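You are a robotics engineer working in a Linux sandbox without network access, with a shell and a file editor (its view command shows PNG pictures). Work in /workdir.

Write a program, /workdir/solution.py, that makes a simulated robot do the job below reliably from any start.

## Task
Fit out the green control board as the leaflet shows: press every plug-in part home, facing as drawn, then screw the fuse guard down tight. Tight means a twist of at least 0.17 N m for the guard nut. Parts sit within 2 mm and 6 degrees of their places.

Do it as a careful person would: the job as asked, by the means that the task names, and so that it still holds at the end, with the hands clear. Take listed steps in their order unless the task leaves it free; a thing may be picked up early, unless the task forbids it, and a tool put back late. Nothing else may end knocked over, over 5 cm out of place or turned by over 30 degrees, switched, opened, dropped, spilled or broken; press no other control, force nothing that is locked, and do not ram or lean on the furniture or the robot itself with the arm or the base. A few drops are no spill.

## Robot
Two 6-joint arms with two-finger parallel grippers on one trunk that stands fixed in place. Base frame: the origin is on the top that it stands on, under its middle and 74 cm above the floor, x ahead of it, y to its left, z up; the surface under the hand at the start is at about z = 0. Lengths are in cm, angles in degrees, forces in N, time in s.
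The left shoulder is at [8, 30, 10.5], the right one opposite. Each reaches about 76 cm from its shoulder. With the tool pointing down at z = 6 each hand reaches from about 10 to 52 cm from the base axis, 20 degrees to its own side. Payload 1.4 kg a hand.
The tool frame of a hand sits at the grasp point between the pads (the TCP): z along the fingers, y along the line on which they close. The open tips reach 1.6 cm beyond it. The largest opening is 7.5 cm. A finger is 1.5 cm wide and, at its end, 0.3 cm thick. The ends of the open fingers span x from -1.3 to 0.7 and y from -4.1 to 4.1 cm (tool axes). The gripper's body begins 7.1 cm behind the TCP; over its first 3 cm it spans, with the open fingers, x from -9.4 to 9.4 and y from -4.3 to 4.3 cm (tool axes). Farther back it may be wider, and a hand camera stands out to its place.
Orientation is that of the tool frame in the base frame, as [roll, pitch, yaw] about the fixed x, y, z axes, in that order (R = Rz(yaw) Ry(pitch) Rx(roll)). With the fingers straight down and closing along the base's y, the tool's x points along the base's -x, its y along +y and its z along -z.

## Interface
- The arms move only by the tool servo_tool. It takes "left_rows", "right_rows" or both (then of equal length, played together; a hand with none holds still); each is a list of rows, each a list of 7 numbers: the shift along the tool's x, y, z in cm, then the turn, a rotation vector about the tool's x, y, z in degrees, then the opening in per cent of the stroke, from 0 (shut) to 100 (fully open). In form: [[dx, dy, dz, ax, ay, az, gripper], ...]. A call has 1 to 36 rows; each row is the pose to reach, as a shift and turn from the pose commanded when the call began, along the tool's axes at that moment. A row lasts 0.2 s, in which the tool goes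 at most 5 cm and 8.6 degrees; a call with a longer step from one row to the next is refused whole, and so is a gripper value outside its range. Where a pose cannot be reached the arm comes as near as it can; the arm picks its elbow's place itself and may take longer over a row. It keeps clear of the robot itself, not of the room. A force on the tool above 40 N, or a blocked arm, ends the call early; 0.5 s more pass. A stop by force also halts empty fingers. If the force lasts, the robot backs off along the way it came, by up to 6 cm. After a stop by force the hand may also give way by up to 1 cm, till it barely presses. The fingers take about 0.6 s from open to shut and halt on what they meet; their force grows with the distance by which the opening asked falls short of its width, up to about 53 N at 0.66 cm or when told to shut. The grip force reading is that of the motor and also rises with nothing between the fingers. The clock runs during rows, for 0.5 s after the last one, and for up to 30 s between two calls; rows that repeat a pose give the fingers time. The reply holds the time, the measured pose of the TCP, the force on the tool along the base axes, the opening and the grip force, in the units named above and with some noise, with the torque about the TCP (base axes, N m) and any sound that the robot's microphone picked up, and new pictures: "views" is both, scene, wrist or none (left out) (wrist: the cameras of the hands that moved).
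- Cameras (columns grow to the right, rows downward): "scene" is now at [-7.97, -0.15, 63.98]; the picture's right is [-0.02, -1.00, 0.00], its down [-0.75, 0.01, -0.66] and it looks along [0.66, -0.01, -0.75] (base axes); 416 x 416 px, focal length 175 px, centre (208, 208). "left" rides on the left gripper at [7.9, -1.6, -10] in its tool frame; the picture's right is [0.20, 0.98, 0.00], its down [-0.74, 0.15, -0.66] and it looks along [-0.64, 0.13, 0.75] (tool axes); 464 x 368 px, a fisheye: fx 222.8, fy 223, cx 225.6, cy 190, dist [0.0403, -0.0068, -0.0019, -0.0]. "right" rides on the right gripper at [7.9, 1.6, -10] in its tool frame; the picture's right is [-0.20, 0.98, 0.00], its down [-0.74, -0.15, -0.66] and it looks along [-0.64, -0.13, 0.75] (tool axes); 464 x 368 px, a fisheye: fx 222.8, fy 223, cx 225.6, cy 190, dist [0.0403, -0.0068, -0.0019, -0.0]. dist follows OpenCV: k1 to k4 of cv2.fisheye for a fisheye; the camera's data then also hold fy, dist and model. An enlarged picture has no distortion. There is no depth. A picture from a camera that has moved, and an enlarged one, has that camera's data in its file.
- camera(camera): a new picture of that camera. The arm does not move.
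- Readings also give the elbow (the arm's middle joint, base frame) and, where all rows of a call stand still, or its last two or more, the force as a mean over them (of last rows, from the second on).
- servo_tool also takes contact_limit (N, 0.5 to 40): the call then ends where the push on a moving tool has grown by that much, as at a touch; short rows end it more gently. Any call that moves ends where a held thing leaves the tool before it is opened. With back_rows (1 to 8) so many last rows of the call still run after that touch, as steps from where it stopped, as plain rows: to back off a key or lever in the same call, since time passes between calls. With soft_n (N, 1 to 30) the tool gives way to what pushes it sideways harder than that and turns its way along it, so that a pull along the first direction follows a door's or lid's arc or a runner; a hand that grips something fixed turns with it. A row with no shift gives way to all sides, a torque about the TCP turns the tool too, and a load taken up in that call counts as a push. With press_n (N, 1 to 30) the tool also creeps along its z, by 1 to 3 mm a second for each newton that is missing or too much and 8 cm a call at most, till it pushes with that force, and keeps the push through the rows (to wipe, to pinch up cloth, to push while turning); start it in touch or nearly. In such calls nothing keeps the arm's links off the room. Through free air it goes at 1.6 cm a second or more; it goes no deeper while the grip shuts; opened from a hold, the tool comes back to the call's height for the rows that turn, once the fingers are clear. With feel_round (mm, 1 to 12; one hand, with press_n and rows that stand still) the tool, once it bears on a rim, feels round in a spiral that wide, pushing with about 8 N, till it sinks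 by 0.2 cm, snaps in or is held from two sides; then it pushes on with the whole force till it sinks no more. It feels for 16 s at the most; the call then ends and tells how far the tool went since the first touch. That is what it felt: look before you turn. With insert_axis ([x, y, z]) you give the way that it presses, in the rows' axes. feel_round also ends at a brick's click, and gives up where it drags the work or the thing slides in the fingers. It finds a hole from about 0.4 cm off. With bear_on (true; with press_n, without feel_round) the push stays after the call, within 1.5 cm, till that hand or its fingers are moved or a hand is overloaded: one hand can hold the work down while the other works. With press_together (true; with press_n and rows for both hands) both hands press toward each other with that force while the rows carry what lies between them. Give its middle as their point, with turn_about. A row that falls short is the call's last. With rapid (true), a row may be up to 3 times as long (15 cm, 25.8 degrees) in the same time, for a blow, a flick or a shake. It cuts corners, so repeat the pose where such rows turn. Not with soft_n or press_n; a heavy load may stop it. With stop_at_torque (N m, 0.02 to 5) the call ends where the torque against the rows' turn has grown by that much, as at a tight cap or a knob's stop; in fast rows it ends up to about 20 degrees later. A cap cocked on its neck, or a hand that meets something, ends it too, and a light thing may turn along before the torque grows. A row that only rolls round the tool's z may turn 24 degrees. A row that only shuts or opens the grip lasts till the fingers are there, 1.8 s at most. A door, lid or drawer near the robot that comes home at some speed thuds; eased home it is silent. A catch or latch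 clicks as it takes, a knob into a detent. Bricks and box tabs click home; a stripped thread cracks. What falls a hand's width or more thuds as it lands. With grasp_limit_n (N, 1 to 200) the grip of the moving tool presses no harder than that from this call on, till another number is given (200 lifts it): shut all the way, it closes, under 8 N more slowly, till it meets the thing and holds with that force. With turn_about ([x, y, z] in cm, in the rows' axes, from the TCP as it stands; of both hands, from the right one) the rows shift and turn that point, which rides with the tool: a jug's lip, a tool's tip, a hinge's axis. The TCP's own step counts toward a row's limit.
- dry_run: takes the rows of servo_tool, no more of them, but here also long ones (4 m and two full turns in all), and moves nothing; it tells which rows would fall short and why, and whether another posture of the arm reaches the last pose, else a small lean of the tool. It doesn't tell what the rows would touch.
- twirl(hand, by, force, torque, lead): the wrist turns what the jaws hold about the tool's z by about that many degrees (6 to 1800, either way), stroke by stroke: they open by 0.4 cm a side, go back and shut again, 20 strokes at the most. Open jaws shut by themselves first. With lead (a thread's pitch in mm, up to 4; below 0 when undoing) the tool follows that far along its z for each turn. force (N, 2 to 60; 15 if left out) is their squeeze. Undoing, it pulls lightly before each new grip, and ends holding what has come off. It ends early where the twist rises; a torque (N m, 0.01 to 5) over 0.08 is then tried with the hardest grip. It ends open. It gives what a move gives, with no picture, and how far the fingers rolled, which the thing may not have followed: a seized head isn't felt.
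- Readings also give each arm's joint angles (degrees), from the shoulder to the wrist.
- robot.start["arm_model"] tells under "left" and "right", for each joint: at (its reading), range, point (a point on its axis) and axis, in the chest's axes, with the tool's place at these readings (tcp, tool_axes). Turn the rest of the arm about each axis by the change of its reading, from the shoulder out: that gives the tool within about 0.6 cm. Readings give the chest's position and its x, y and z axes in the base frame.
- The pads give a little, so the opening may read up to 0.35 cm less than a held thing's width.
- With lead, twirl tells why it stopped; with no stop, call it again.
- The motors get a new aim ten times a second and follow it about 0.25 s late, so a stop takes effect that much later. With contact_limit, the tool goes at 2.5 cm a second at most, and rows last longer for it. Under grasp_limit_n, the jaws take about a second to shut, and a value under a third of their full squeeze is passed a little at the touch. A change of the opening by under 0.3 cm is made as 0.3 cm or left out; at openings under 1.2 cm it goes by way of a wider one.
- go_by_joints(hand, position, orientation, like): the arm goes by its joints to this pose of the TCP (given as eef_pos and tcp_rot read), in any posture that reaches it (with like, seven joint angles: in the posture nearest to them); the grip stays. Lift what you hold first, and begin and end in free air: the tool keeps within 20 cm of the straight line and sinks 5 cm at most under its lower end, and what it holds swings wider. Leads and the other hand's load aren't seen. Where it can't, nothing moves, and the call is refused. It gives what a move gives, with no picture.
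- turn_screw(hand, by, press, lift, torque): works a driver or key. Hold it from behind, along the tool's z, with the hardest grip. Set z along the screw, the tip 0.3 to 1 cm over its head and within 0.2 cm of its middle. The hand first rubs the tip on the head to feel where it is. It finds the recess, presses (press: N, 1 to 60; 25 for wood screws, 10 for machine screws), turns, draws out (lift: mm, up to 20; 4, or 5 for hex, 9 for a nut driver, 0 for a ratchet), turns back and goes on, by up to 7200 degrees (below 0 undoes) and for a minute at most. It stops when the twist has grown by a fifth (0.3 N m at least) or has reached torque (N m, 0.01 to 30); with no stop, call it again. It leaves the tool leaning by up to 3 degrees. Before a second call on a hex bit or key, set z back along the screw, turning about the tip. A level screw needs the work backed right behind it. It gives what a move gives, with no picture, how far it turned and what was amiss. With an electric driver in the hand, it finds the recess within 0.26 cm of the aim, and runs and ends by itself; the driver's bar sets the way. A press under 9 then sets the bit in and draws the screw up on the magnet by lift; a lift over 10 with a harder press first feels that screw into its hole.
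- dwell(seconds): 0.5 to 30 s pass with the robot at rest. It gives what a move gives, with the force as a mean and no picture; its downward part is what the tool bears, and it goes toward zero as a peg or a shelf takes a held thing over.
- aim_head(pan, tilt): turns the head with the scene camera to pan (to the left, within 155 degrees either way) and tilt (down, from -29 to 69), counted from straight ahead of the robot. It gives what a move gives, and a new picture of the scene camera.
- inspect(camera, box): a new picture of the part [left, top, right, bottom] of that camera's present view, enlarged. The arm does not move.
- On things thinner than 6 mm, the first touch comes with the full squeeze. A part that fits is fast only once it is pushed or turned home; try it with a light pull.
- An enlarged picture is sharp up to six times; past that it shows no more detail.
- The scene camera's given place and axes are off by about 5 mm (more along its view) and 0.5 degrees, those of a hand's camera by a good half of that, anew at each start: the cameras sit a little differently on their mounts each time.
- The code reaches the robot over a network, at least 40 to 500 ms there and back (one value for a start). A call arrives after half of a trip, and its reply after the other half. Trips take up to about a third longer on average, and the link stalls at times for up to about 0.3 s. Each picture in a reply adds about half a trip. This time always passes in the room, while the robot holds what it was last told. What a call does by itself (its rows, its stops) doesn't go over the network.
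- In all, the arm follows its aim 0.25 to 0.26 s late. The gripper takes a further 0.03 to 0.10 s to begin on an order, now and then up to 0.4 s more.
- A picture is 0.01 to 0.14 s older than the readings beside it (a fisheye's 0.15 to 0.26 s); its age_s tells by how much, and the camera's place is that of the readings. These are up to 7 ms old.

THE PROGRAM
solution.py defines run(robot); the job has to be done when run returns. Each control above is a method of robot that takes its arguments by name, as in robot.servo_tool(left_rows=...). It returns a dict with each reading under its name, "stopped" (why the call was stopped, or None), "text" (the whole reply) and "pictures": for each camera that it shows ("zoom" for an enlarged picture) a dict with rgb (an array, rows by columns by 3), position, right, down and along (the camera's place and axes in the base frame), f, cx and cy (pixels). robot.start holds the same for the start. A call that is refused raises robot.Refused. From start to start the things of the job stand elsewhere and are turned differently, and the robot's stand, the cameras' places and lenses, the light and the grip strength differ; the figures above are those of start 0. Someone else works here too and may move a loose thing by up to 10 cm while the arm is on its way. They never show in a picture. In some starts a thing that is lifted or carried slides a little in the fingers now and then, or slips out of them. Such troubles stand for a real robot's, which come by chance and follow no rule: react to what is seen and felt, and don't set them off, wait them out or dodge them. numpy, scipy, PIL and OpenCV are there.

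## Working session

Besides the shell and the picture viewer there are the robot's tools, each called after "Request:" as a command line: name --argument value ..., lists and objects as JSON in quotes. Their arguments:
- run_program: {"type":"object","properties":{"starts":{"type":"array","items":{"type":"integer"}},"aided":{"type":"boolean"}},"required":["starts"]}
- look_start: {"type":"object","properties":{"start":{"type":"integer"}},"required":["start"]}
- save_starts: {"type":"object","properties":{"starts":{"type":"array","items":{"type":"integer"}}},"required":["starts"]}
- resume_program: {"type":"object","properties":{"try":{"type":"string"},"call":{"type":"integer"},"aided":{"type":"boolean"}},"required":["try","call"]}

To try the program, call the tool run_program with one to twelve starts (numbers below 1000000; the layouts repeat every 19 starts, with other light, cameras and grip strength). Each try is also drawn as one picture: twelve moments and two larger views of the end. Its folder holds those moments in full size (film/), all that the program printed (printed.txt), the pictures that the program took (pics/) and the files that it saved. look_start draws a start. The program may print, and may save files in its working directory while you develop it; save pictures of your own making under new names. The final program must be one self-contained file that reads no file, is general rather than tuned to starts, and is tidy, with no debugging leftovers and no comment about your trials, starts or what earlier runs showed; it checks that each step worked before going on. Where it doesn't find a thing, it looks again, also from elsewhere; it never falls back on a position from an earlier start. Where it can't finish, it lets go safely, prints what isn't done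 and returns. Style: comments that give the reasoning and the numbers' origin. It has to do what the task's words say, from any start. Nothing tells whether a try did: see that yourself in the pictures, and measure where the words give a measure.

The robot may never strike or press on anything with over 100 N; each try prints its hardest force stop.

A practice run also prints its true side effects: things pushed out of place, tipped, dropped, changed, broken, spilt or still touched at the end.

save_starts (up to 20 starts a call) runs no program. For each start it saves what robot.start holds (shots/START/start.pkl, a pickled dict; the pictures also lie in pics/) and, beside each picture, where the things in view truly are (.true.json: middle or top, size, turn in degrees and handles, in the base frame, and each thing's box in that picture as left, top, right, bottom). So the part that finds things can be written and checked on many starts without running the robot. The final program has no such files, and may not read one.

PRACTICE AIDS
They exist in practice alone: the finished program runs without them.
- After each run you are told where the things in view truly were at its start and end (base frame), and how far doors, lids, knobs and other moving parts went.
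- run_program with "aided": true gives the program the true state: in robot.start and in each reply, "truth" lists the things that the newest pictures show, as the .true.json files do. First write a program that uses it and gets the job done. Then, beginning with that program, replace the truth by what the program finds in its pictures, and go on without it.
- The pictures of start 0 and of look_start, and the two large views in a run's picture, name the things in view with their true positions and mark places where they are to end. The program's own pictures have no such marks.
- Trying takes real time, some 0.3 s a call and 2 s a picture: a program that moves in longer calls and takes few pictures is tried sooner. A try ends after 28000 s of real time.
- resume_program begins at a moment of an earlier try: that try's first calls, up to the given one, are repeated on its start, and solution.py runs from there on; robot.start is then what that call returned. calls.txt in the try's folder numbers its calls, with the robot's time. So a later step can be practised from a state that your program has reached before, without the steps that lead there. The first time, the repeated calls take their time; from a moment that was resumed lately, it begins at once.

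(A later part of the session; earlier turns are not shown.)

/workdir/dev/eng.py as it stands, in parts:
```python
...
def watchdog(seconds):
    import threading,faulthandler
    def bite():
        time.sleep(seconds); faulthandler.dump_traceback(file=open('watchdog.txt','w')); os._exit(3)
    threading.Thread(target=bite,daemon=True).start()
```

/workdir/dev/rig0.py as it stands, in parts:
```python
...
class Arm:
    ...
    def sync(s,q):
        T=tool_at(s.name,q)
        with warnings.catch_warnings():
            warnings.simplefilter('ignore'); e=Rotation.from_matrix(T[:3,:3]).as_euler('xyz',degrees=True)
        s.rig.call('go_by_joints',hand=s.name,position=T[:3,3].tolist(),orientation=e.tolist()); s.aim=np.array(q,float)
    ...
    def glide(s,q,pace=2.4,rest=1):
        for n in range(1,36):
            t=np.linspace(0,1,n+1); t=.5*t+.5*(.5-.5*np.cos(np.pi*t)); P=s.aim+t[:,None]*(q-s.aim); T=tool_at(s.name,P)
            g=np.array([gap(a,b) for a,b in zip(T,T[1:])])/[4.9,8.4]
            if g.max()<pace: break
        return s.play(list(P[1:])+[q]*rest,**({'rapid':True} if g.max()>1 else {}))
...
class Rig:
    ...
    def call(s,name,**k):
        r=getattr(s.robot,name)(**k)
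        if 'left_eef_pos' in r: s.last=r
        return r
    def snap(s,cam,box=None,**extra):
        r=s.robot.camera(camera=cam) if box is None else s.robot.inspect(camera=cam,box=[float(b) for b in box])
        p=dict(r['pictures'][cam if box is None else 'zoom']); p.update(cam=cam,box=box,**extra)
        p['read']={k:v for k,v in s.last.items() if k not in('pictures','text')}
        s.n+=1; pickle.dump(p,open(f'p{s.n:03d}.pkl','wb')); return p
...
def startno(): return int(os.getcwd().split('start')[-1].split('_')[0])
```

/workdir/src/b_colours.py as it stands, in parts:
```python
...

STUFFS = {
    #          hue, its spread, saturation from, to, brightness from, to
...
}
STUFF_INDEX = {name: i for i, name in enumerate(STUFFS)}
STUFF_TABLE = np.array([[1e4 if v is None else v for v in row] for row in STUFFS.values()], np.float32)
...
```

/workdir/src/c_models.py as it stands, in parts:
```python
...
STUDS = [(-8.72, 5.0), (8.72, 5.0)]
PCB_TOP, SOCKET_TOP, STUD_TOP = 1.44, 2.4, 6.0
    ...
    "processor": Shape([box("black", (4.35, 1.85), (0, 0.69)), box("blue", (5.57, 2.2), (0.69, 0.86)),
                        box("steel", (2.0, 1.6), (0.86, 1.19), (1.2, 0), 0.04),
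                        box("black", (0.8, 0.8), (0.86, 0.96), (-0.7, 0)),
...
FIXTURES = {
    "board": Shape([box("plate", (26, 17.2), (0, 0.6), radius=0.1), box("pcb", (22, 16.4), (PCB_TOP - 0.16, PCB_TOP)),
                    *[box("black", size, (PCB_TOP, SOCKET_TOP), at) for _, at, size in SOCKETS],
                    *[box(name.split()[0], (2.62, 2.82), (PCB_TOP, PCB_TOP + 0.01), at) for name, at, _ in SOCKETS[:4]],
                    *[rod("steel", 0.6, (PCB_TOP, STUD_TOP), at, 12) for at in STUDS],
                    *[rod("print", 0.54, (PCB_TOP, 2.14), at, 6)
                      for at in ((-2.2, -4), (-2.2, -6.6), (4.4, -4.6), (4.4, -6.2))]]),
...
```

```bash
cd /workdir; python - <<'E'
s=open('src/b_colours.py').read()
a=s.index('STUFFS = {'); b=s.index('STUFF_INDEX')
s=s[:a]+'''# The ranges hold the pixels of each stuff in sun and shade, as measured in pictures of the parts.
STUFFS = {
    # hue, its spread, saturation from, to, brightness from, to
    "mat": (0, None, 0.0, 0.16, 0.48, 1.40),
    "black": (0, None, 0.0, 0.30, 0.05, 0.48),
    "finger": (0, None, 0.0, 0.32, 0.10, 0.70),
    "white": (0, None, 0.0, 0.26, 0.62, 2.10),
    "steel": (0, None, 0.0, 0.26, 0.35, 2.20),
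    "hole": (0, None, 0.0, 0.85, 0.05, 1.30),
    "print": (0, None, 0.0, 0.60, 0.05, 2.00),
    "pcb": (142, 6, 0.32, 0.87, 0.24, 1.15),
    "green": (130, 5, 0.57, 0.80, 0.35, 1.55),
    "yellow": (49, 4, 0.72, 0.96, 0.50, 2.00),
    "orange": (24, 4.5, 0.78, 0.97, 0.50, 2.10),
    "blue": (217, 4.5, 0.66, 0.90, 0.33, 1.80),
    "red": (3, 3.5, 0.62, 0.92, 0.42, 1.90),
    "purple": (275, 9, 0.45, 0.82, 0.12, 1.25),
    "brass": (38, 5, 0.55, 0.92, 0.12, 1.60),
    "pins": (38, 6, 0.50, 0.92, 0.15, 1.60),
    "wood": (30, 4, 0.35, 0.58, 0.35, 1.50),
    "amber": (29, 4, 0.58, 0.78, 0.70, 1.70),
    "cream": (38, 8, 0.15, 0.42, 0.60, 1.80),
    "pink": (355, 12, 0.12, 0.40, 0.60, 1.90),
}
'''+s[b:]
open('src/b_colours.py','w').write(s)
s=open('src/c_models.py').read()
s=s.replace('"blade"','"steel"').replace('box("plate"','box("steel"')
s=s.replace('''                    *[rod("steel", 0.6, (PCB_TOP, STUD_TOP), at, 12) for at in STUDS],
''','''                    # A stud's shank mirrors the board; only its thread shows an outline.
                    *[rod("print", 0.6, (PCB_TOP, 5), at, 8) for at in STUDS],
                    *[rod("steel", 0.6, (5, STUD_TOP), at, 12) for at in STUDS],
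''')
open('src/c_models.py','w').write(s)
E
cat > solution.py <<'E'
import sys; sys.path.insert(0,'/workdir/dev')
from rig0 import *
def run(robot):
    watchdog(200)
    R=Rig(robot); k=startno()
    pickle.dump(dict(robot.start),open('start.pkl','wb'))
    for h,a in R.arms.items():
        q=a.q; a.sync(np.array([q[0],0,75,90,0,0.])); a.glide(np.array([0,-50,100,40,0,0.]))
    r=R.call('aim_head',pan=0,tilt=58); pickle.dump(r,open('head.pkl','wb'))
    for v in (128,211):
        for u in range(0,333,83): R.snap('scene',[u,v,u+83,v+83])
    print(R.last['clock'],R.last['stopped'],R.arms['left'].q.round(),R.arms['right'].q.round())
E
```

```text
(no output)
```

Request:
run_program --starts '[0,1,2,3,4,5,6,7,8,9,10,11]'

```text
start 0: the program ran to its end; ended at 12 s after 15 calls; force stops 0; side effects: none; picture: runs/011_start0/film.png
truly, at the start (base frame, cm): white standoff middle [26.8, -15.4, 2.3], turned -126.0 degrees; white standoff middle [22.6, -35.7, 1.7], turned 45.0 degrees; fuse guard middle [36.6, -30.4, 2.3], turned -90.0 degrees; yellow fuse middle [51.9, 21.3, 0.5], turned 101.0 degrees; green fuse middle [41.6, 41.1, 0.5], turned 111.0 degrees; orange fuse middle [48.4, -11.3, 0.5], turned -171.0 degrees; blue fuse middle [43.6, 9.9, 0.5], turned 146.0 degrees; driver module middle [48.0, 30.3, 1.3], turned -1.0 degrees; driver module middle [25.8, 38.4, 1.4], turned -159.0 degrees; driver module middle [50.7, 29.2, 1.4], turned -169.0 degrees; cube relay middle [27.7, 35.3, 1.8], turned 89.0 degrees; cube relay middle [48.7, 12.1, 1.7], turned 96.0 degrees; processor module middle [19.2, 11.9, 1.1], turned 144.0 degrees; radio module middle [42.3, 0.7, 1.1], turned -52.0 degrees; arming plug middle [51.0, -1.1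, 0.7], turned 114.0 degrees; guard nut middle [44.3, -23.0, 0.8], turned -16.0 degrees
truly, at the end (base frame, cm): white standoff middle [22.6, -35.7, 1.7], turned 45.0 degrees; fuse guard middle [36.6, -30.4, 2.3], turned -90.0 degrees; green fuse middle [41.6, 41.1, 0.5], turned 111.0 degrees; orange fuse middle [48.4, -11.3, 0.5], turned -171.0 degrees; blue fuse middle [43.6, 9.9, 0.5], turned 146.0 degrees; driver module middle [48.0, 30.3, 1.3], turned -1.0 degrees; driver module middle [25.8, 38.4, 1.4], turned -159.0 degrees; driver module middle [50.7, 29.2, 1.4], turned -169.0 degrees; cube relay middle [27.7, 35.3, 1.8], turned 89.0 degrees; cube relay middle [48.7, 12.1, 1.7], turned 96.0 degrees; processor module middle [19.2, 11.9, 1.1], turned 144.0 degrees; radio module middle [42.3, 0.7, 1.1], turned -52.0 degrees; arming plug middle [51.0, -1.1, 0.7], turned 114.0 degrees; guard nut middle [21.4, -40.7, 0.8], turned 24.0 degrees; module board middle [35.5, 22.6, 1.1], turned -90.0 degrees; guard board middle [33.0, -30.4, 1.2], turned -90.0 degrees
7.8 None [ -0. -50.  99.  42.   0.   0.] [  1. -50. 100.  41.  -0.   1.]

start 1: the program ran to its end; ended at 11 s after 15 calls; force stops 0; side effects: none; picture: runs/011_start1/film.png
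truly, at the start (base frame, cm): white standoff middle [25.5, -52.3, 1.7], turned 65.0 degrees; fuse guard middle [39.2, -37.8, 2.3], turned -95.0 degrees; yellow fuse middle [41.4, -7.9, 0.5], turned 122.0 degrees; green fuse middle [22.0, 2.6, 1.9], turned 107.0 degrees; orange fuse middle [17.0, 0.9, 1.1], turned 180.0 degrees; blue fuse middle [17.6, -4.3, 1.4], turned -180.0 degrees; driver module middle [15.9, 6.6, 1.4], turned -62.0 degrees; driver module middle [46.6, 16.0, 1.4], turned -54.0 degrees; driver module middle [44.3, 27.6, 1.4], turned -32.0 degrees; cube relay middle [46.6, 9.0, 1.4], turned -141.0 degrees; cube relay middle [14.1, 14.6, 1.7], turned 91.0 degrees; processor module middle [13.8, 23.7, 1.1], turned 117.0 degrees; radio module middle [47.1, 25.0, 1.1], turned -116.0 degrees; arming plug middle [12.9, -5.9, 0.7], turned -76.0 degrees; guard nut middle [16.4, -21.2, 0.8], turned 109.0 degrees; guard nut middle [31.0, -22.3, 1.0], turned 151.0 degrees
truly, at the end (base frame, cm): white standoff middle [17.7, -39.7, 1.7], turned -172.0 degrees; white standoff middle [25.5, -52.3, 1.7], turned 65.0 degrees; fuse guard middle [39.2, -37.8, 2.3], turned -95.0 degrees; yellow fuse middle [41.4, -7.9, 0.5], turned 122.0 degrees; green fuse middle [22.0, 2.6, 1.9], turned 107.0 degrees; orange fuse middle [17.0, 0.9, 1.1], turned 180.0 degrees; blue fuse middle [17.6, -4.3, 1.4], turned -180.0 degrees; driver module middle [15.9, 6.6, 1.4], turned -62.0 degrees; driver module middle [46.6, 16.0, 1.4], turned -54.0 degrees; driver module middle [44.3, 27.6, 1.4], turned -32.0 degrees; cube relay middle [46.6, 9.0, 1.4], turned -141.0 degrees; cube relay middle [14.1, 14.6, 1.7], turned 91.0 degrees; processor module middle [13.8, 23.7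, 1.1], turned 117.0 degrees; radio module middle [47.1, 25.0, 1.1], turned -116.0 degrees; arming plug middle [12.9, -5.9, 0.7], turned -76.0 degrees; guard nut middle [16.4, -21.2, 0.8], turned 109.0 degrees
7.5 None [  1. -50.  99.  43.  -1.  -1.] [ -1. -51.  99.  42.   0.   0.]

start 2: the program ran to its end; ended at 12 s after 15 calls; force stops 0; side effects: none; picture: runs/011_start2/film.png
truly, at the start (base frame, cm): white standoff middle [41.9, -12.8, 1.7], turned -21.0 degrees; white standoff middle [39.9, -35.7, 1.7], turned -35.0 degrees; fuse guard middle [25.8, -49.7, 2.3], turned -110.0 degrees; yellow fuse middle [47.1, 18.1, 0.5], turned 20.0 degrees; green fuse middle [30.3, -4.0, 0.5], turned 67.0 degrees; orange fuse middle [39.9, -29.5, 0.5], turned -2.0 degrees; blue fuse middle [29.0, -11.8, 2.5], turned 102.0 degrees; driver module middle [41.5, -3.8, 1.4], turned 42.0 degrees; driver module middle [32.4, 21.2, 1.4], turned -146.0 degrees; driver module middle [37.4, -10.1, 1.0], turned -154.0 degrees; cube relay middle [39.8, 7.3, 3.0], turned -131.0 degrees; cube relay middle [13.9, 12.6, 1.7], turned 24.0 degrees; processor module middle [16.5, 19.3, 1.1], turned -90.0 degrees; radio module middle [42.7, -18.7, 1.1], turned 150.0 degrees; arming plug middle [15.7, -24.9, 0.7], turned -45.0 degrees; guard nut middle [36.2, -23.3, 0.8], turned 89.0 degrees
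truly, at the end (base frame, cm): fuse guard middle [25.8, -49.7, 2.3], turned -110.0 degrees; yellow fuse middle [47.1, 18.1, 0.5], turned 20.0 degrees; green fuse middle [30.3, -4.0, 0.5], turned 67.0 degrees; orange fuse middle [39.9, -29.5, 0.5], turned -2.0 degrees; blue fuse middle [29.0, -11.8, 2.5], turned 102.0 degrees; driver module middle [41.5, -3.8, 1.4], turned 42.0 degrees; driver module middle [32.4, 21.2, 1.4], turned -146.0 degrees; driver module middle [37.4, -10.1, 1.0], turned -154.0 degrees; cube relay middle [39.8, 7.3, 3.0], turned -131.0 degrees; cube relay middle [13.9, 12.6, 1.7], turned 24.0 degrees; processor module middle [16.5, 19.3, 1.1], turned -90.0 degrees; radio module middle [42.7, -18.7, 1.1], turned 150.0 degrees; arming plug middle [15.7, -24.9, 0.7], turned -45.0 degrees; guard nut middle [37.9, -43.9, 0.8], turned 142.0 degrees; control board leaflet middle [58.0, -29.7, 13.3], turned -87.0 degrees; guard board middle [22.4, -48.4, 1.2], turned -110.0 degrees
7.8 None [  1. -50.  99.  42.  -1.  -1.] [ -0. -50. 100.  41.   1.   1.]

start 3: the program ran to its end; ended at 8 s after 15 calls; force stops 0; side effects: none; picture: runs/011_start3/film.png
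truly, at the start (base frame, cm): white standoff middle [43.1, 15.6, 1.7], turned 72.0 degrees; white standoff middle [35.7, -32.6, 1.7], turned -44.0 degrees; fuse guard middle [36.6, -20.4, 2.3], turned -90.0 degrees; yellow fuse middle [58.3, 31.8, 0.5], turned -55.0 degrees; green fuse middle [29.9, 25.4, 1.6], turned -54.0 degrees; orange fuse middle [46.3, -1.4, 0.5], turned 13.0 degrees; blue fuse middle [38.3, 17.2, 1.9], turned 103.0 degrees; driver module middle [52.4, 15.9, 1.4], turned 53.0 degrees; driver module middle [47.5, 22.3, 1.4], turned 48.0 degrees; driver module middle [22.2, 37.0, 1.4], turned 79.0 degrees; cube relay middle [30.0, 21.0, 1.8], turned 55.0 degrees; cube relay middle [21.7, 24.5, 1.4], turned -63.0 degrees; processor module middle [24.4, 21.2, 1.1], turned 164.0 degrees; radio module middle [50.5, 8.4, 1.1], turned -140.0 degrees; arming plug middle [39.8, 35.4, 1.8], turned 74.0 degrees; guard nut middle [42.7, -24.6, 0.8], turned 124.0 degrees
truly, at the end (base frame, cm): white standoff middle [43.1, 15.6, 1.7], turned 72.0 degrees; fuse guard middle [36.6, -20.4, 2.3], turned -90.0 degrees; yellow fuse middle [58.3, 31.8, 0.5], turned -55.0 degrees; green fuse middle [29.9, 25.4, 1.6], turned -54.0 degrees; orange fuse middle [46.3, -1.4, 0.5], turned 13.0 degrees; blue fuse middle [38.3, 17.2, 1.9], turned 103.0 degrees; driver module middle [52.4, 15.9, 1.4], turned 53.0 degrees; driver module middle [47.5, 22.3, 1.4], turned 48.0 degrees; driver module middle [22.2, 37.0, 1.4], turned 79.0 degrees; cube relay middle [30.0, 21.0, 1.8], turned 55.0 degrees; cube relay middle [21.7, 24.5, 1.4], turned -63.0 degrees; processor module middle [24.4, 21.2, 1.1], turned 164.0 degrees; radio module middle [50.5, 8.4, 1.1], turned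 -140.0 degrees; arming plug middle [39.8, 35.4, 1.8], turned 74.0 degrees; guard nut middle [22.8, -26.8, 0.8], turned 12.0 degrees; shaft nut middle [31.5, -56.8, 17.2], turned -90.0 degrees
7.2 None [ -0. -50.  99.  41.  -0.  -1.] [  2. -50.  99.  41.  -1.   0.]

start 4: the program ran to its end; ended at 16 s after 15 calls; force stops 0; side effects: none; picture: runs/011_start4/film.png
truly, at the start (base frame, cm): white standoff middle [43.3, -11.9, 1.7], turned 168.0 degrees; fuse guard middle [34.5, -25.9, 2.3], turned -100.0 degrees; yellow fuse middle [39.2, 29.4, 1.6], turned 90.0 degrees; green fuse middle [19.2, 18.1, 0.5], turned -169.0 degrees; orange fuse middle [20.0, -3.9, 0.5], turned 101.0 degrees; blue fuse middle [21.0, 2.7, 0.5], turned -87.0 degrees; driver module middle [19.8, 25.9, 1.4], turned 28.0 degrees; driver module middle [37.1, 16.6, 2.4], turned -29.0 degrees; driver module middle [45.9, 7.8, 1.4], turned 41.0 degrees; cube relay middle [34.5, 35.7, 2.8], turned -168.0 degrees; cube relay middle [23.8, 45.5, 1.7], turned 166.0 degrees; processor module middle [50.5, 38.1, 1.1], turned 68.0 degrees; radio module middle [28.1, 1.7, 3.3], turned -167.0 degrees; arming plug middle [45.4, -0.8, 0.7], turned -96.0 degrees; guard nut middle [21.0, -35.7, 0.8], turned -70.0 degrees; guard nut middle [43.0, -6.8, 0.8], turned -112.0 degrees
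truly, at the end (base frame, cm): fuse guard middle [34.5, -25.9, 2.3], turned -100.0 degrees; yellow fuse middle [39.2, 29.4, 1.6], turned 90.0 degrees; green fuse middle [19.2, 18.1, 0.5], turned -169.0 degrees; orange fuse middle [20.0, -3.9, 0.5], turned 101.0 degrees; blue fuse middle [21.0, 2.7, 0.5], turned -87.0 degrees; driver module middle [19.8, 25.9, 1.4], turned 28.0 degrees; driver module middle [37.1, 16.6, 2.4], turned -29.0 degrees; driver module middle [45.9, 7.8, 1.4], turned 41.0 degrees; cube relay middle [34.5, 35.7, 2.8], turned -168.0 degrees; cube relay middle [23.8, 45.5, 1.7], turned 166.0 degrees; processor module middle [50.5, 38.1, 1.1], turned 68.0 degrees; radio module middle [28.1, 1.7, 3.3], turned -167.0 degrees; arming plug middle [45.4, -0.8, 0.7], turned -96.0 degrees; guard nut middle [21.0, -35.7, 0.8], turned -70.0 degrees; guard nut middle [43.0, -6.8, 0.8], turned -112.0 degrees; shaft collar middle [31.5, -56.8, 15.7], turned -90.0 degrees
8.5 None [  1. -50.  99.  41.  -0.   0.] [  1. -50.  99.  42.  -1.   1.]

start 5: the program ran to its end; ended at 8 s after 15 calls; force stops 0; side effects: none; picture: runs/011_start5/film.png
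truly, at the start (base frame, cm): white standoff middle [22.6, -32.4, 1.7], turned -104.0 degrees; fuse guard middle [34.2, -38.2, 2.3], turned -94.0 degrees; yellow fuse middle [48.3, -12.3, 0.5], turned -82.0 degrees; green fuse middle [31.7, 20.7, 1.8], turned 160.0 degrees; orange fuse middle [42.2, 14.6, 1.6], turned -128.0 degrees; blue fuse middle [17.7, 11.2, 0.5], turned -82.0 degrees; driver module middle [16.9, -2.2, 1.4], turned -146.0 degrees; driver module middle [31.2, 7.4, 1.3], turned -3.0 degrees; driver module middle [34.6, -12.0, 2.4], turned 6.0 degrees; cube relay middle [43.3, -1.9, 1.7], turned 54.0 degrees; cube relay middle [48.3, 4.5, 1.7], turned -177.0 degrees; processor module middle [21.8, -8.5, 1.8], turned 21.0 degrees; radio module middle [52.6, 27.8, 1.1], turned 50.0 degrees; arming plug middle [17.3, 18.4, 0.7], turned -20.0 degrees; guard nut middle [44.0, -42.0, 0.8], turned -164.0 degrees; guard nut middle [26.8, -25.4, 0.8], turned 17.0 degrees
truly, at the end (base frame, cm): fuse guard middle [34.2, -38.2, 2.3], turned -94.0 degrees; yellow fuse middle [48.3, -12.3, 0.5], turned -82.0 degrees; green fuse middle [31.7, 20.7, 1.8], turned 160.0 degrees; orange fuse middle [42.2, 14.6, 1.6], turned -128.0 degrees; blue fuse middle [17.7, 11.2, 0.5], turned -82.0 degrees; driver module middle [16.9, -2.2, 1.4], turned -146.0 degrees; driver module middle [31.2, 7.4, 1.3], turned -3.0 degrees; driver module middle [34.6, -12.0, 2.4], turned 6.0 degrees; cube relay middle [43.3, -1.9, 1.7], turned 54.0 degrees; cube relay middle [48.3, 4.5, 1.7], turned -177.0 degrees; processor module middle [21.8, -8.5, 1.8], turned 21.0 degrees; radio module middle [52.6, 27.8, 1.1], turned 50.0 degrees; arming plug middle [17.3, 18.4, 0.7],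 turned -20.0 degrees; guard board middle [30.6, -38.0, 1.2], turned -94.0 degrees; module board middle [37.2, 18.5, 1.1], turned -91.0 degrees
6.9 None [ -1. -50.  99.  42.   1.  -1.] [  2. -50.  99.  41.  -2.  -1.]

start 6: the program ran to its end; ended at 17 s after 15 calls; force stops 0; side effects: none; picture: runs/011_start6/film.png
truly, at the start (base frame, cm): white standoff middle [44.1, -24.4, 1.7], turned 121.0 degrees; white standoff middle [13.2, -54.0, 2.8], turned -42.0 degrees; fuse guard middle [22.2, -47.0, 2.3], turned -94.0 degrees; yellow fuse middle [43.5, -7.7, 0.5], turned 139.0 degrees; green fuse middle [17.5, 10.8, 0.5], turned -168.0 degrees; orange fuse middle [36.1, -30.7, 0.6], turned 0.0 degrees; blue fuse middle [24.3, -1.5, 1.6], turned -95.0 degrees; driver module middle [25.8, -6.0, 1.6], turned -7.0 degrees; driver module middle [44.5, 7.4, 1.4], turned -80.0 degrees; driver module middle [38.3, -16.6, 1.4], turned -103.0 degrees; cube relay middle [41.9, 20.5, 1.7], turned -25.0 degrees; cube relay middle [17.5, 5.7, 1.7], turned -76.0 degrees; processor module middle [31.9, 19.8, 1.1], turned 22.0 degrees; radio module middle [44.5, -15.8, 1.1], turned 72.0 degrees; arming plug middle [31.2, 8.7, 3.2], turned -7.0 degrees; guard nut middle [30.8, -30.4, 1.5], turned 145.0 degrees
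truly, at the end (base frame, cm): white standoff middle [13.2, -54.0, 2.8], turned -42.0 degrees; fuse guard middle [22.2, -47.0, 2.3], turned -94.0 degrees; yellow fuse middle [43.5, -7.7, 0.5], turned 139.0 degrees; green fuse middle [17.5, 10.8, 0.5], turned -168.0 degrees; orange fuse middle [36.1, -30.7, 0.6], turned 0.0 degrees; blue fuse middle [24.3, -1.5, 1.6], turned -95.0 degrees; driver module middle [25.8, -6.0, 1.6], turned -7.0 degrees; driver module middle [44.5, 7.4, 1.4], turned -80.0 degrees; driver module middle [38.3, -16.6, 1.4], turned -103.0 degrees; cube relay middle [41.9, 20.5, 1.7], turned -25.0 degrees; cube relay middle [17.5, 5.7, 1.7], turned -76.0 degrees; processor module middle [31.9, 19.8, 1.1], turned 22.0 degrees; radio module middle [44.5, -15.8, 1.1], turned 72.0 degrees; arming plug middle [31.2, 8.7, 3.2], turned -7.0 degrees; guard nut middle [30.8, -30.4, 1.5], turned 145.0 degrees; control board leaflet middle [59.3, -21.0, 13.3], turned -90.0 degrees
9.1 None [  2. -51. 100.  42.  -1.  -1.] [  1. -51.  98.  43.  -0.   1.]

start 7: the program ran to its end; ended at 14 s after 15 calls; force stops 0; side effects: none; picture: runs/011_start7/film.png
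truly, at the start (base frame, cm): white standoff middle [24.8, -33.8, 1.7], turned 103.0 degrees; white standoff middle [13.8, -20.5, 1.7], turned -61.0 degrees; fuse guard middle [36.5, -18.5, 2.3], turned -89.0 degrees; yellow fuse middle [23.9, 10.6, 2.1], turned 0.0 degrees; green fuse middle [20.8, 17.3, 1.9], turned 179.0 degrees; orange fuse middle [43.3, 28.8, 1.6], turned 5.0 degrees; blue fuse middle [31.6, 19.5, 1.1], turned 100.0 degrees; driver module middle [45.8, 22.1, 1.4], turned 83.0 degrees; driver module middle [26.2, 20.5, 1.4], turned -81.0 degrees; driver module middle [37.7, 10.8, 1.0], turned -164.0 degrees; cube relay middle [16.7, 25.9, 1.7], turned 54.0 degrees; processor module middle [36.3, 48.8, 1.1], turned -24.0 degrees; radio module middle [26.9, 45.1, 1.1], turned 173.0 degrees; arming plug middle [37.8, 6.7, 0.7], turned 54.0 degrees; guard nut middle [39.0, 0.5, 1.1], turned 85.0 degrees; guard nut middle [25.9, -8.5, 1.9], turned 63.0 degrees
truly, at the end (base frame, cm): white standoff middle [24.8, -33.8, 1.7], turned 103.0 degrees; white standoff middle [13.8, -20.5, 1.7], turned -61.0 degrees; fuse guard middle [36.5, -18.5, 2.3], turned -89.0 degrees; yellow fuse middle [23.9, 10.6, 2.1], turned 0.0 degrees; green fuse middle [20.8, 17.3, 1.9], turned 179.0 degrees; orange fuse middle [43.3, 28.8, 1.6], turned 5.0 degrees; blue fuse middle [31.6, 19.5, 1.1], turned 100.0 degrees; driver module middle [45.8, 22.1, 1.4], turned 83.0 degrees; driver module middle [26.2, 20.5, 1.4], turned -81.0 degrees; driver module middle [37.7, 10.8, 1.0], turned -164.0 degrees; cube relay middle [16.7, 25.9, 1.7], turned 54.0 degrees; cube relay middle [15.2, 36.6, 1.7], turned 62.0 degrees; processor module middle [36.3, 48.8, 1.1],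 turned -24.0 degrees; radio module middle [26.9, 45.1, 1.1], turned 173.0 degrees; arming plug middle [37.8, 6.7, 0.7], turned 54.0 degrees; guard nut middle [39.0, 0.5, 1.1], turned 85.0 degrees
8.2 None [ -1. -50. 100.  41.   0.  -1.] [  0. -50.  99.  41.   0.   1.]

start 8: the program ran to its end; ended at 10 s after 15 calls; force stops 0; side effects: none; picture: runs/011_start8/film.png
truly, at the start (base frame, cm): white standoff middle [19.4, -39.1, 1.7], turned -117.0 degrees; fuse guard middle [31.6, -35.4, 2.3], turned -90.0 degrees; yellow fuse middle [43.7, 19.9, 0.5], turned 17.0 degrees; green fuse middle [41.0, 29.3, 1.0], turned 70.0 degrees; orange fuse middle [46.4, 12.8, 0.5], turned 100.0 degrees; blue fuse middle [27.3, 6.4, 1.0], turned -90.0 degrees; driver module middle [42.5, 3.9, 1.4], turned -112.0 degrees; driver module middle [15.8, 24.7, 1.4], turned 16.0 degrees; driver module middle [18.8, 6.6, 1.4], turned -176.0 degrees; cube relay middle [19.2, -6.0, 3.1], turned 103.0 degrees; cube relay middle [33.2, 2.4, 3.1], turned -5.0 degrees; processor module middle [16.3, 7.9, 1.1], turned -113.0 degrees; radio module middle [37.0, 14.1, 2.2], turned 177.0 degrees; arming plug middle [31.0, 19.2, 2.3], turned 83.0 degrees; guard nut middle [25.9, -22.7, 0.8], turned -86.0 degrees; guard nut middle [23.6, -48.6, 0.8], turned 97.0 degrees
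truly, at the end (base frame, cm): white standoff middle [19.4, -39.1, 1.7], turned -117.0 degrees; white standoff middle [18.1, -42.8, 1.7], turned 111.0 degrees; fuse guard middle [31.6, -35.4, 2.3], turned -90.0 degrees; yellow fuse middle [43.7, 19.9, 0.5], turned 17.0 degrees; green fuse middle [41.0, 29.3, 1.0], turned 70.0 degrees; orange fuse middle [46.4, 12.8, 0.5], turned 100.0 degrees; blue fuse middle [27.3, 6.4, 1.0], turned -90.0 degrees; driver module middle [42.5, 3.9, 1.4], turned -112.0 degrees; driver module middle [15.8, 24.7, 1.4], turned 16.0 degrees; driver module middle [18.8, 6.6, 1.4], turned -176.0 degrees; cube relay middle [19.2, -6.0, 3.1], turned 103.0 degrees; cube relay middle [33.2, 2.4, 3.1], turned -5.0 degrees; processor module middle [16.3, 7.9, 1.1], turned -113.0 degrees; radio module middle [37.0, 14.1, 2.2], turned 177.0 degrees; arming plug middle [31.0, 19.2, 2.3], turned 83.0 degrees; guard nut middle [23.6, -48.6, 0.8], turned 97.0 degrees
7.4 None [  0. -50.  99.  42.  -1.  -1.] [ -0. -50.  99.  42.   1.   1.]

start 9: the program ran to its end; ended at 15 s after 15 calls; force stops 0; side effects: none; picture: runs/011_start9/film.png
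truly, at the start (base frame, cm): white standoff middle [42.2, -35.2, 1.7], turned 122.0 degrees; white standoff middle [34.5, -45.6, 1.7], turned -112.0 degrees; fuse guard middle [32.3, -31.7, 2.3], turned -101.0 degrees; yellow fuse middle [47.2, 6.8, 0.5], turned -25.0 degrees; green fuse middle [44.6, 11.2, 0.5], turned 177.0 degrees; orange fuse middle [30.8, 18.7, 1.6], turned -35.0 degrees; blue fuse middle [28.3, 22.4, 1.6], turned -31.0 degrees; driver module middle [50.6, 29.0, 1.4], turned 71.0 degrees; driver module middle [24.9, 11.8, 1.4], turned 76.0 degrees; driver module middle [36.7, 34.3, 1.4], turned -8.0 degrees; cube relay middle [29.3, 10.8, 1.6], turned 98.0 degrees; cube relay middle [45.3, -4.0, 1.7], turned -10.0 degrees; processor module middle [19.1, 22.2, 1.1], turned -45.0 degrees; radio module middle [17.7, 9.1, 1.1], turned 6.0 degrees; arming plug middle [48.5, 31.9, 1.3], turned -19.0 degrees; guard nut middle [40.8, -17.4, 0.8], turned 15.0 degrees
truly, at the end (base frame, cm): fuse guard middle [32.3, -31.7, 2.3], turned -101.0 degrees; yellow fuse middle [47.2, 6.8, 0.5], turned -25.0 degrees; green fuse middle [44.6, 11.2, 0.5], turned 177.0 degrees; orange fuse middle [30.8, 18.7, 1.6], turned -35.0 degrees; blue fuse middle [28.3, 22.4, 1.6], turned -31.0 degrees; driver module middle [50.6, 29.0, 1.4], turned 71.0 degrees; driver module middle [24.9, 11.8, 1.4], turned 76.0 degrees; driver module middle [36.7, 34.3, 1.4], turned -8.0 degrees; cube relay middle [29.3, 10.8, 1.6], turned 98.0 degrees; cube relay middle [45.3, -4.0, 1.7], turned -10.0 degrees; processor module middle [19.1, 22.2, 1.1], turned -45.0 degrees; radio module middle [17.7, 9.1, 1.1], turned 6.0 degrees; arming plug middle [48.5, 31.9, 1.3], turned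 -19.0 degrees; guard nut middle [19.4, -32.2, 1.0], turned 79.0 degrees; guard board middle [28.7, -31.0, 1.2], turned -101.0 degrees; module board middle [35.5, 22.7, 1.1], turned -90.0 degrees
8.5 None [  1. -50.  99.  42.  -1.  -1.] [  0. -50.  99.  41.   0.   1.]

start 10: the program ran to its end; ended at 12 s after 15 calls; force stops 0; side effects: none; picture: runs/011_start10/film.png
truly, at the start (base frame, cm): white standoff middle [24.0, -18.9, 1.7], turned 150.0 degrees; white standoff middle [34.8, -9.7, 2.8], turned -119.0 degrees; fuse guard middle [38.8, -12.8, 2.3], turned -104.0 degrees; green fuse middle [55.9, 55.5, 0.5], turned 10.0 degrees; orange fuse middle [35.4, 59.8, 0.5], turned 87.0 degrees; blue fuse middle [10.0, 46.0, 0.5], turned 63.0 degrees; driver module middle [18.4, 32.9, 1.4], turned -169.0 degrees; driver module middle [37.0, 28.2, 2.1], turned 74.0 degrees; driver module middle [28.7, 15.9, 2.4], turned 101.0 degrees; cube relay middle [40.0, 55.3, 1.4], turned 146.0 degrees; cube relay middle [48.8, 46.5, 1.7], turned 115.0 degrees; processor module middle [50.8, 23.6, 1.1], turned -93.0 degrees; radio module middle [25.5, 42.1, 2.2], turned 39.0 degrees; arming plug middle [50.3, 40.6, 0.7], turned 117.0 degrees; guard nut middle [49.4, 11.6, 0.8], turned 172.0 degrees; guard nut middle [26.5, 0.4, 0.8], turned 38.0 degrees
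truly, at the end (base frame, cm): fuse guard middle [38.8, -12.8, 2.3], turned -104.0 degrees; yellow fuse middle [60.3, 44.1, 0.5], turned 42.0 degrees; green fuse middle [55.9, 55.5, 0.5], turned 10.0 degrees; orange fuse middle [35.4, 59.8, 0.5], turned 87.0 degrees; blue fuse middle [10.0, 46.0, 0.5], turned 63.0 degrees; driver module middle [18.4, 32.9, 1.4], turned -169.0 degrees; driver module middle [37.0, 28.2, 2.1], turned 74.0 degrees; driver module middle [28.7, 15.9, 2.4], turned 101.0 degrees; cube relay middle [40.0, 55.3, 1.4], turned 146.0 degrees; cube relay middle [48.8, 46.5, 1.7], turned 115.0 degrees; processor module middle [50.8, 23.6, 1.1], turned -93.0 degrees; radio module middle [25.5, 42.1, 2.2], turned 39.0 degrees; arming plug middle [50.3, 40.6, 0.7], turned 117.0 degrees; guard nut middle [49.4, 11.6, 0.8], turned 172.0 degrees; guard nut middle [26.5, 0.4, 0.8], turned 38.0 degrees; shaft nut middle [31.5, -46.7, 17.2], turned -90.0 degrees
8.3 None [  1. -50.  99.  42.  -0.  -0.] [  1. -50.  99.  42.  -0.   1.]

start 11: the program ran to its end; ended at 11 s after 15 calls; force stops 0; side effects: none; picture: runs/011_start11/film.png
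truly, at the start (base frame, cm): white standoff middle [43.8, -15.0, 1.7], turned -64.0 degrees; white standoff middle [42.0, -8.9, 1.7], turned -94.0 degrees; fuse guard middle [39.4, -30.5, 2.3], turned -92.0 degrees; yellow fuse middle [39.4, 3.6, 1.9], turned 20.0 degrees; green fuse middle [45.8, -3.7, 0.5], turned -120.0 degrees; orange fuse middle [42.5, -13.0, 0.5], turned -170.0 degrees; blue fuse middle [50.3, 12.8, 0.5], turned 10.0 degrees; driver module middle [21.9, 7.4, 1.4], turned 177.0 degrees; driver module middle [47.6, 3.0, 1.4], turned -16.0 degrees; driver module middle [29.1, 14.2, 2.1], turned -167.0 degrees; cube relay middle [32.7, 34.8, 1.4], turned -149.0 degrees; cube relay middle [32.3, 8.4, 2.3], turned -164.0 degrees; processor module middle [17.5, 10.0, 1.1], turned 119.0 degrees; radio module middle [44.8, 10.9, 1.1], turned -166.0 degrees; arming plug middle [42.7, 36.2, 0.7], turned -105.0 degrees; guard nut middle [46.8, -9.9, 0.8], turned 143.0 degrees
truly, at the end (base frame, cm): white standoff middle [42.0, -8.9, 1.7], turned -94.0 degrees; fuse guard middle [39.4, -30.5, 2.3], turned -92.0 degrees; yellow fuse middle [39.4, 3.6, 1.9], turned 20.0 degrees; green fuse middle [45.8, -3.7, 0.5], turned -120.0 degrees; blue fuse middle [50.3, 12.8, 0.5], turned 10.0 degrees; driver module middle [21.9, 7.4, 1.4], turned 177.0 degrees; driver module middle [47.6, 3.0, 1.4], turned -16.0 degrees; driver module middle [29.1, 14.2, 2.1], turned -167.0 degrees; cube relay middle [32.7, 34.8, 1.4], turned -149.0 degrees; cube relay middle [32.3, 8.4, 2.3], turned -164.0 degrees; processor module middle [17.5, 10.0, 1.1], turned 119.0 degrees; radio module middle [44.8, 10.9, 1.1], turned -166.0 degrees; arming plug middle [42.7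, 36.2, 0.7], turned -105.0 degrees; guard nut middle [19.5, -6.9, 0.8], turned -58.0 degrees; guard nut middle [46.8, -9.9, 0.8], turned 143.0 degrees; guard board middle [35.8, -30.4, 1.2], turned -92.0 degrees
7.6 None [  1. -50. 100.  41.  -1.  -0.] [ -2. -50.  99.  42.   2.   1.]
```

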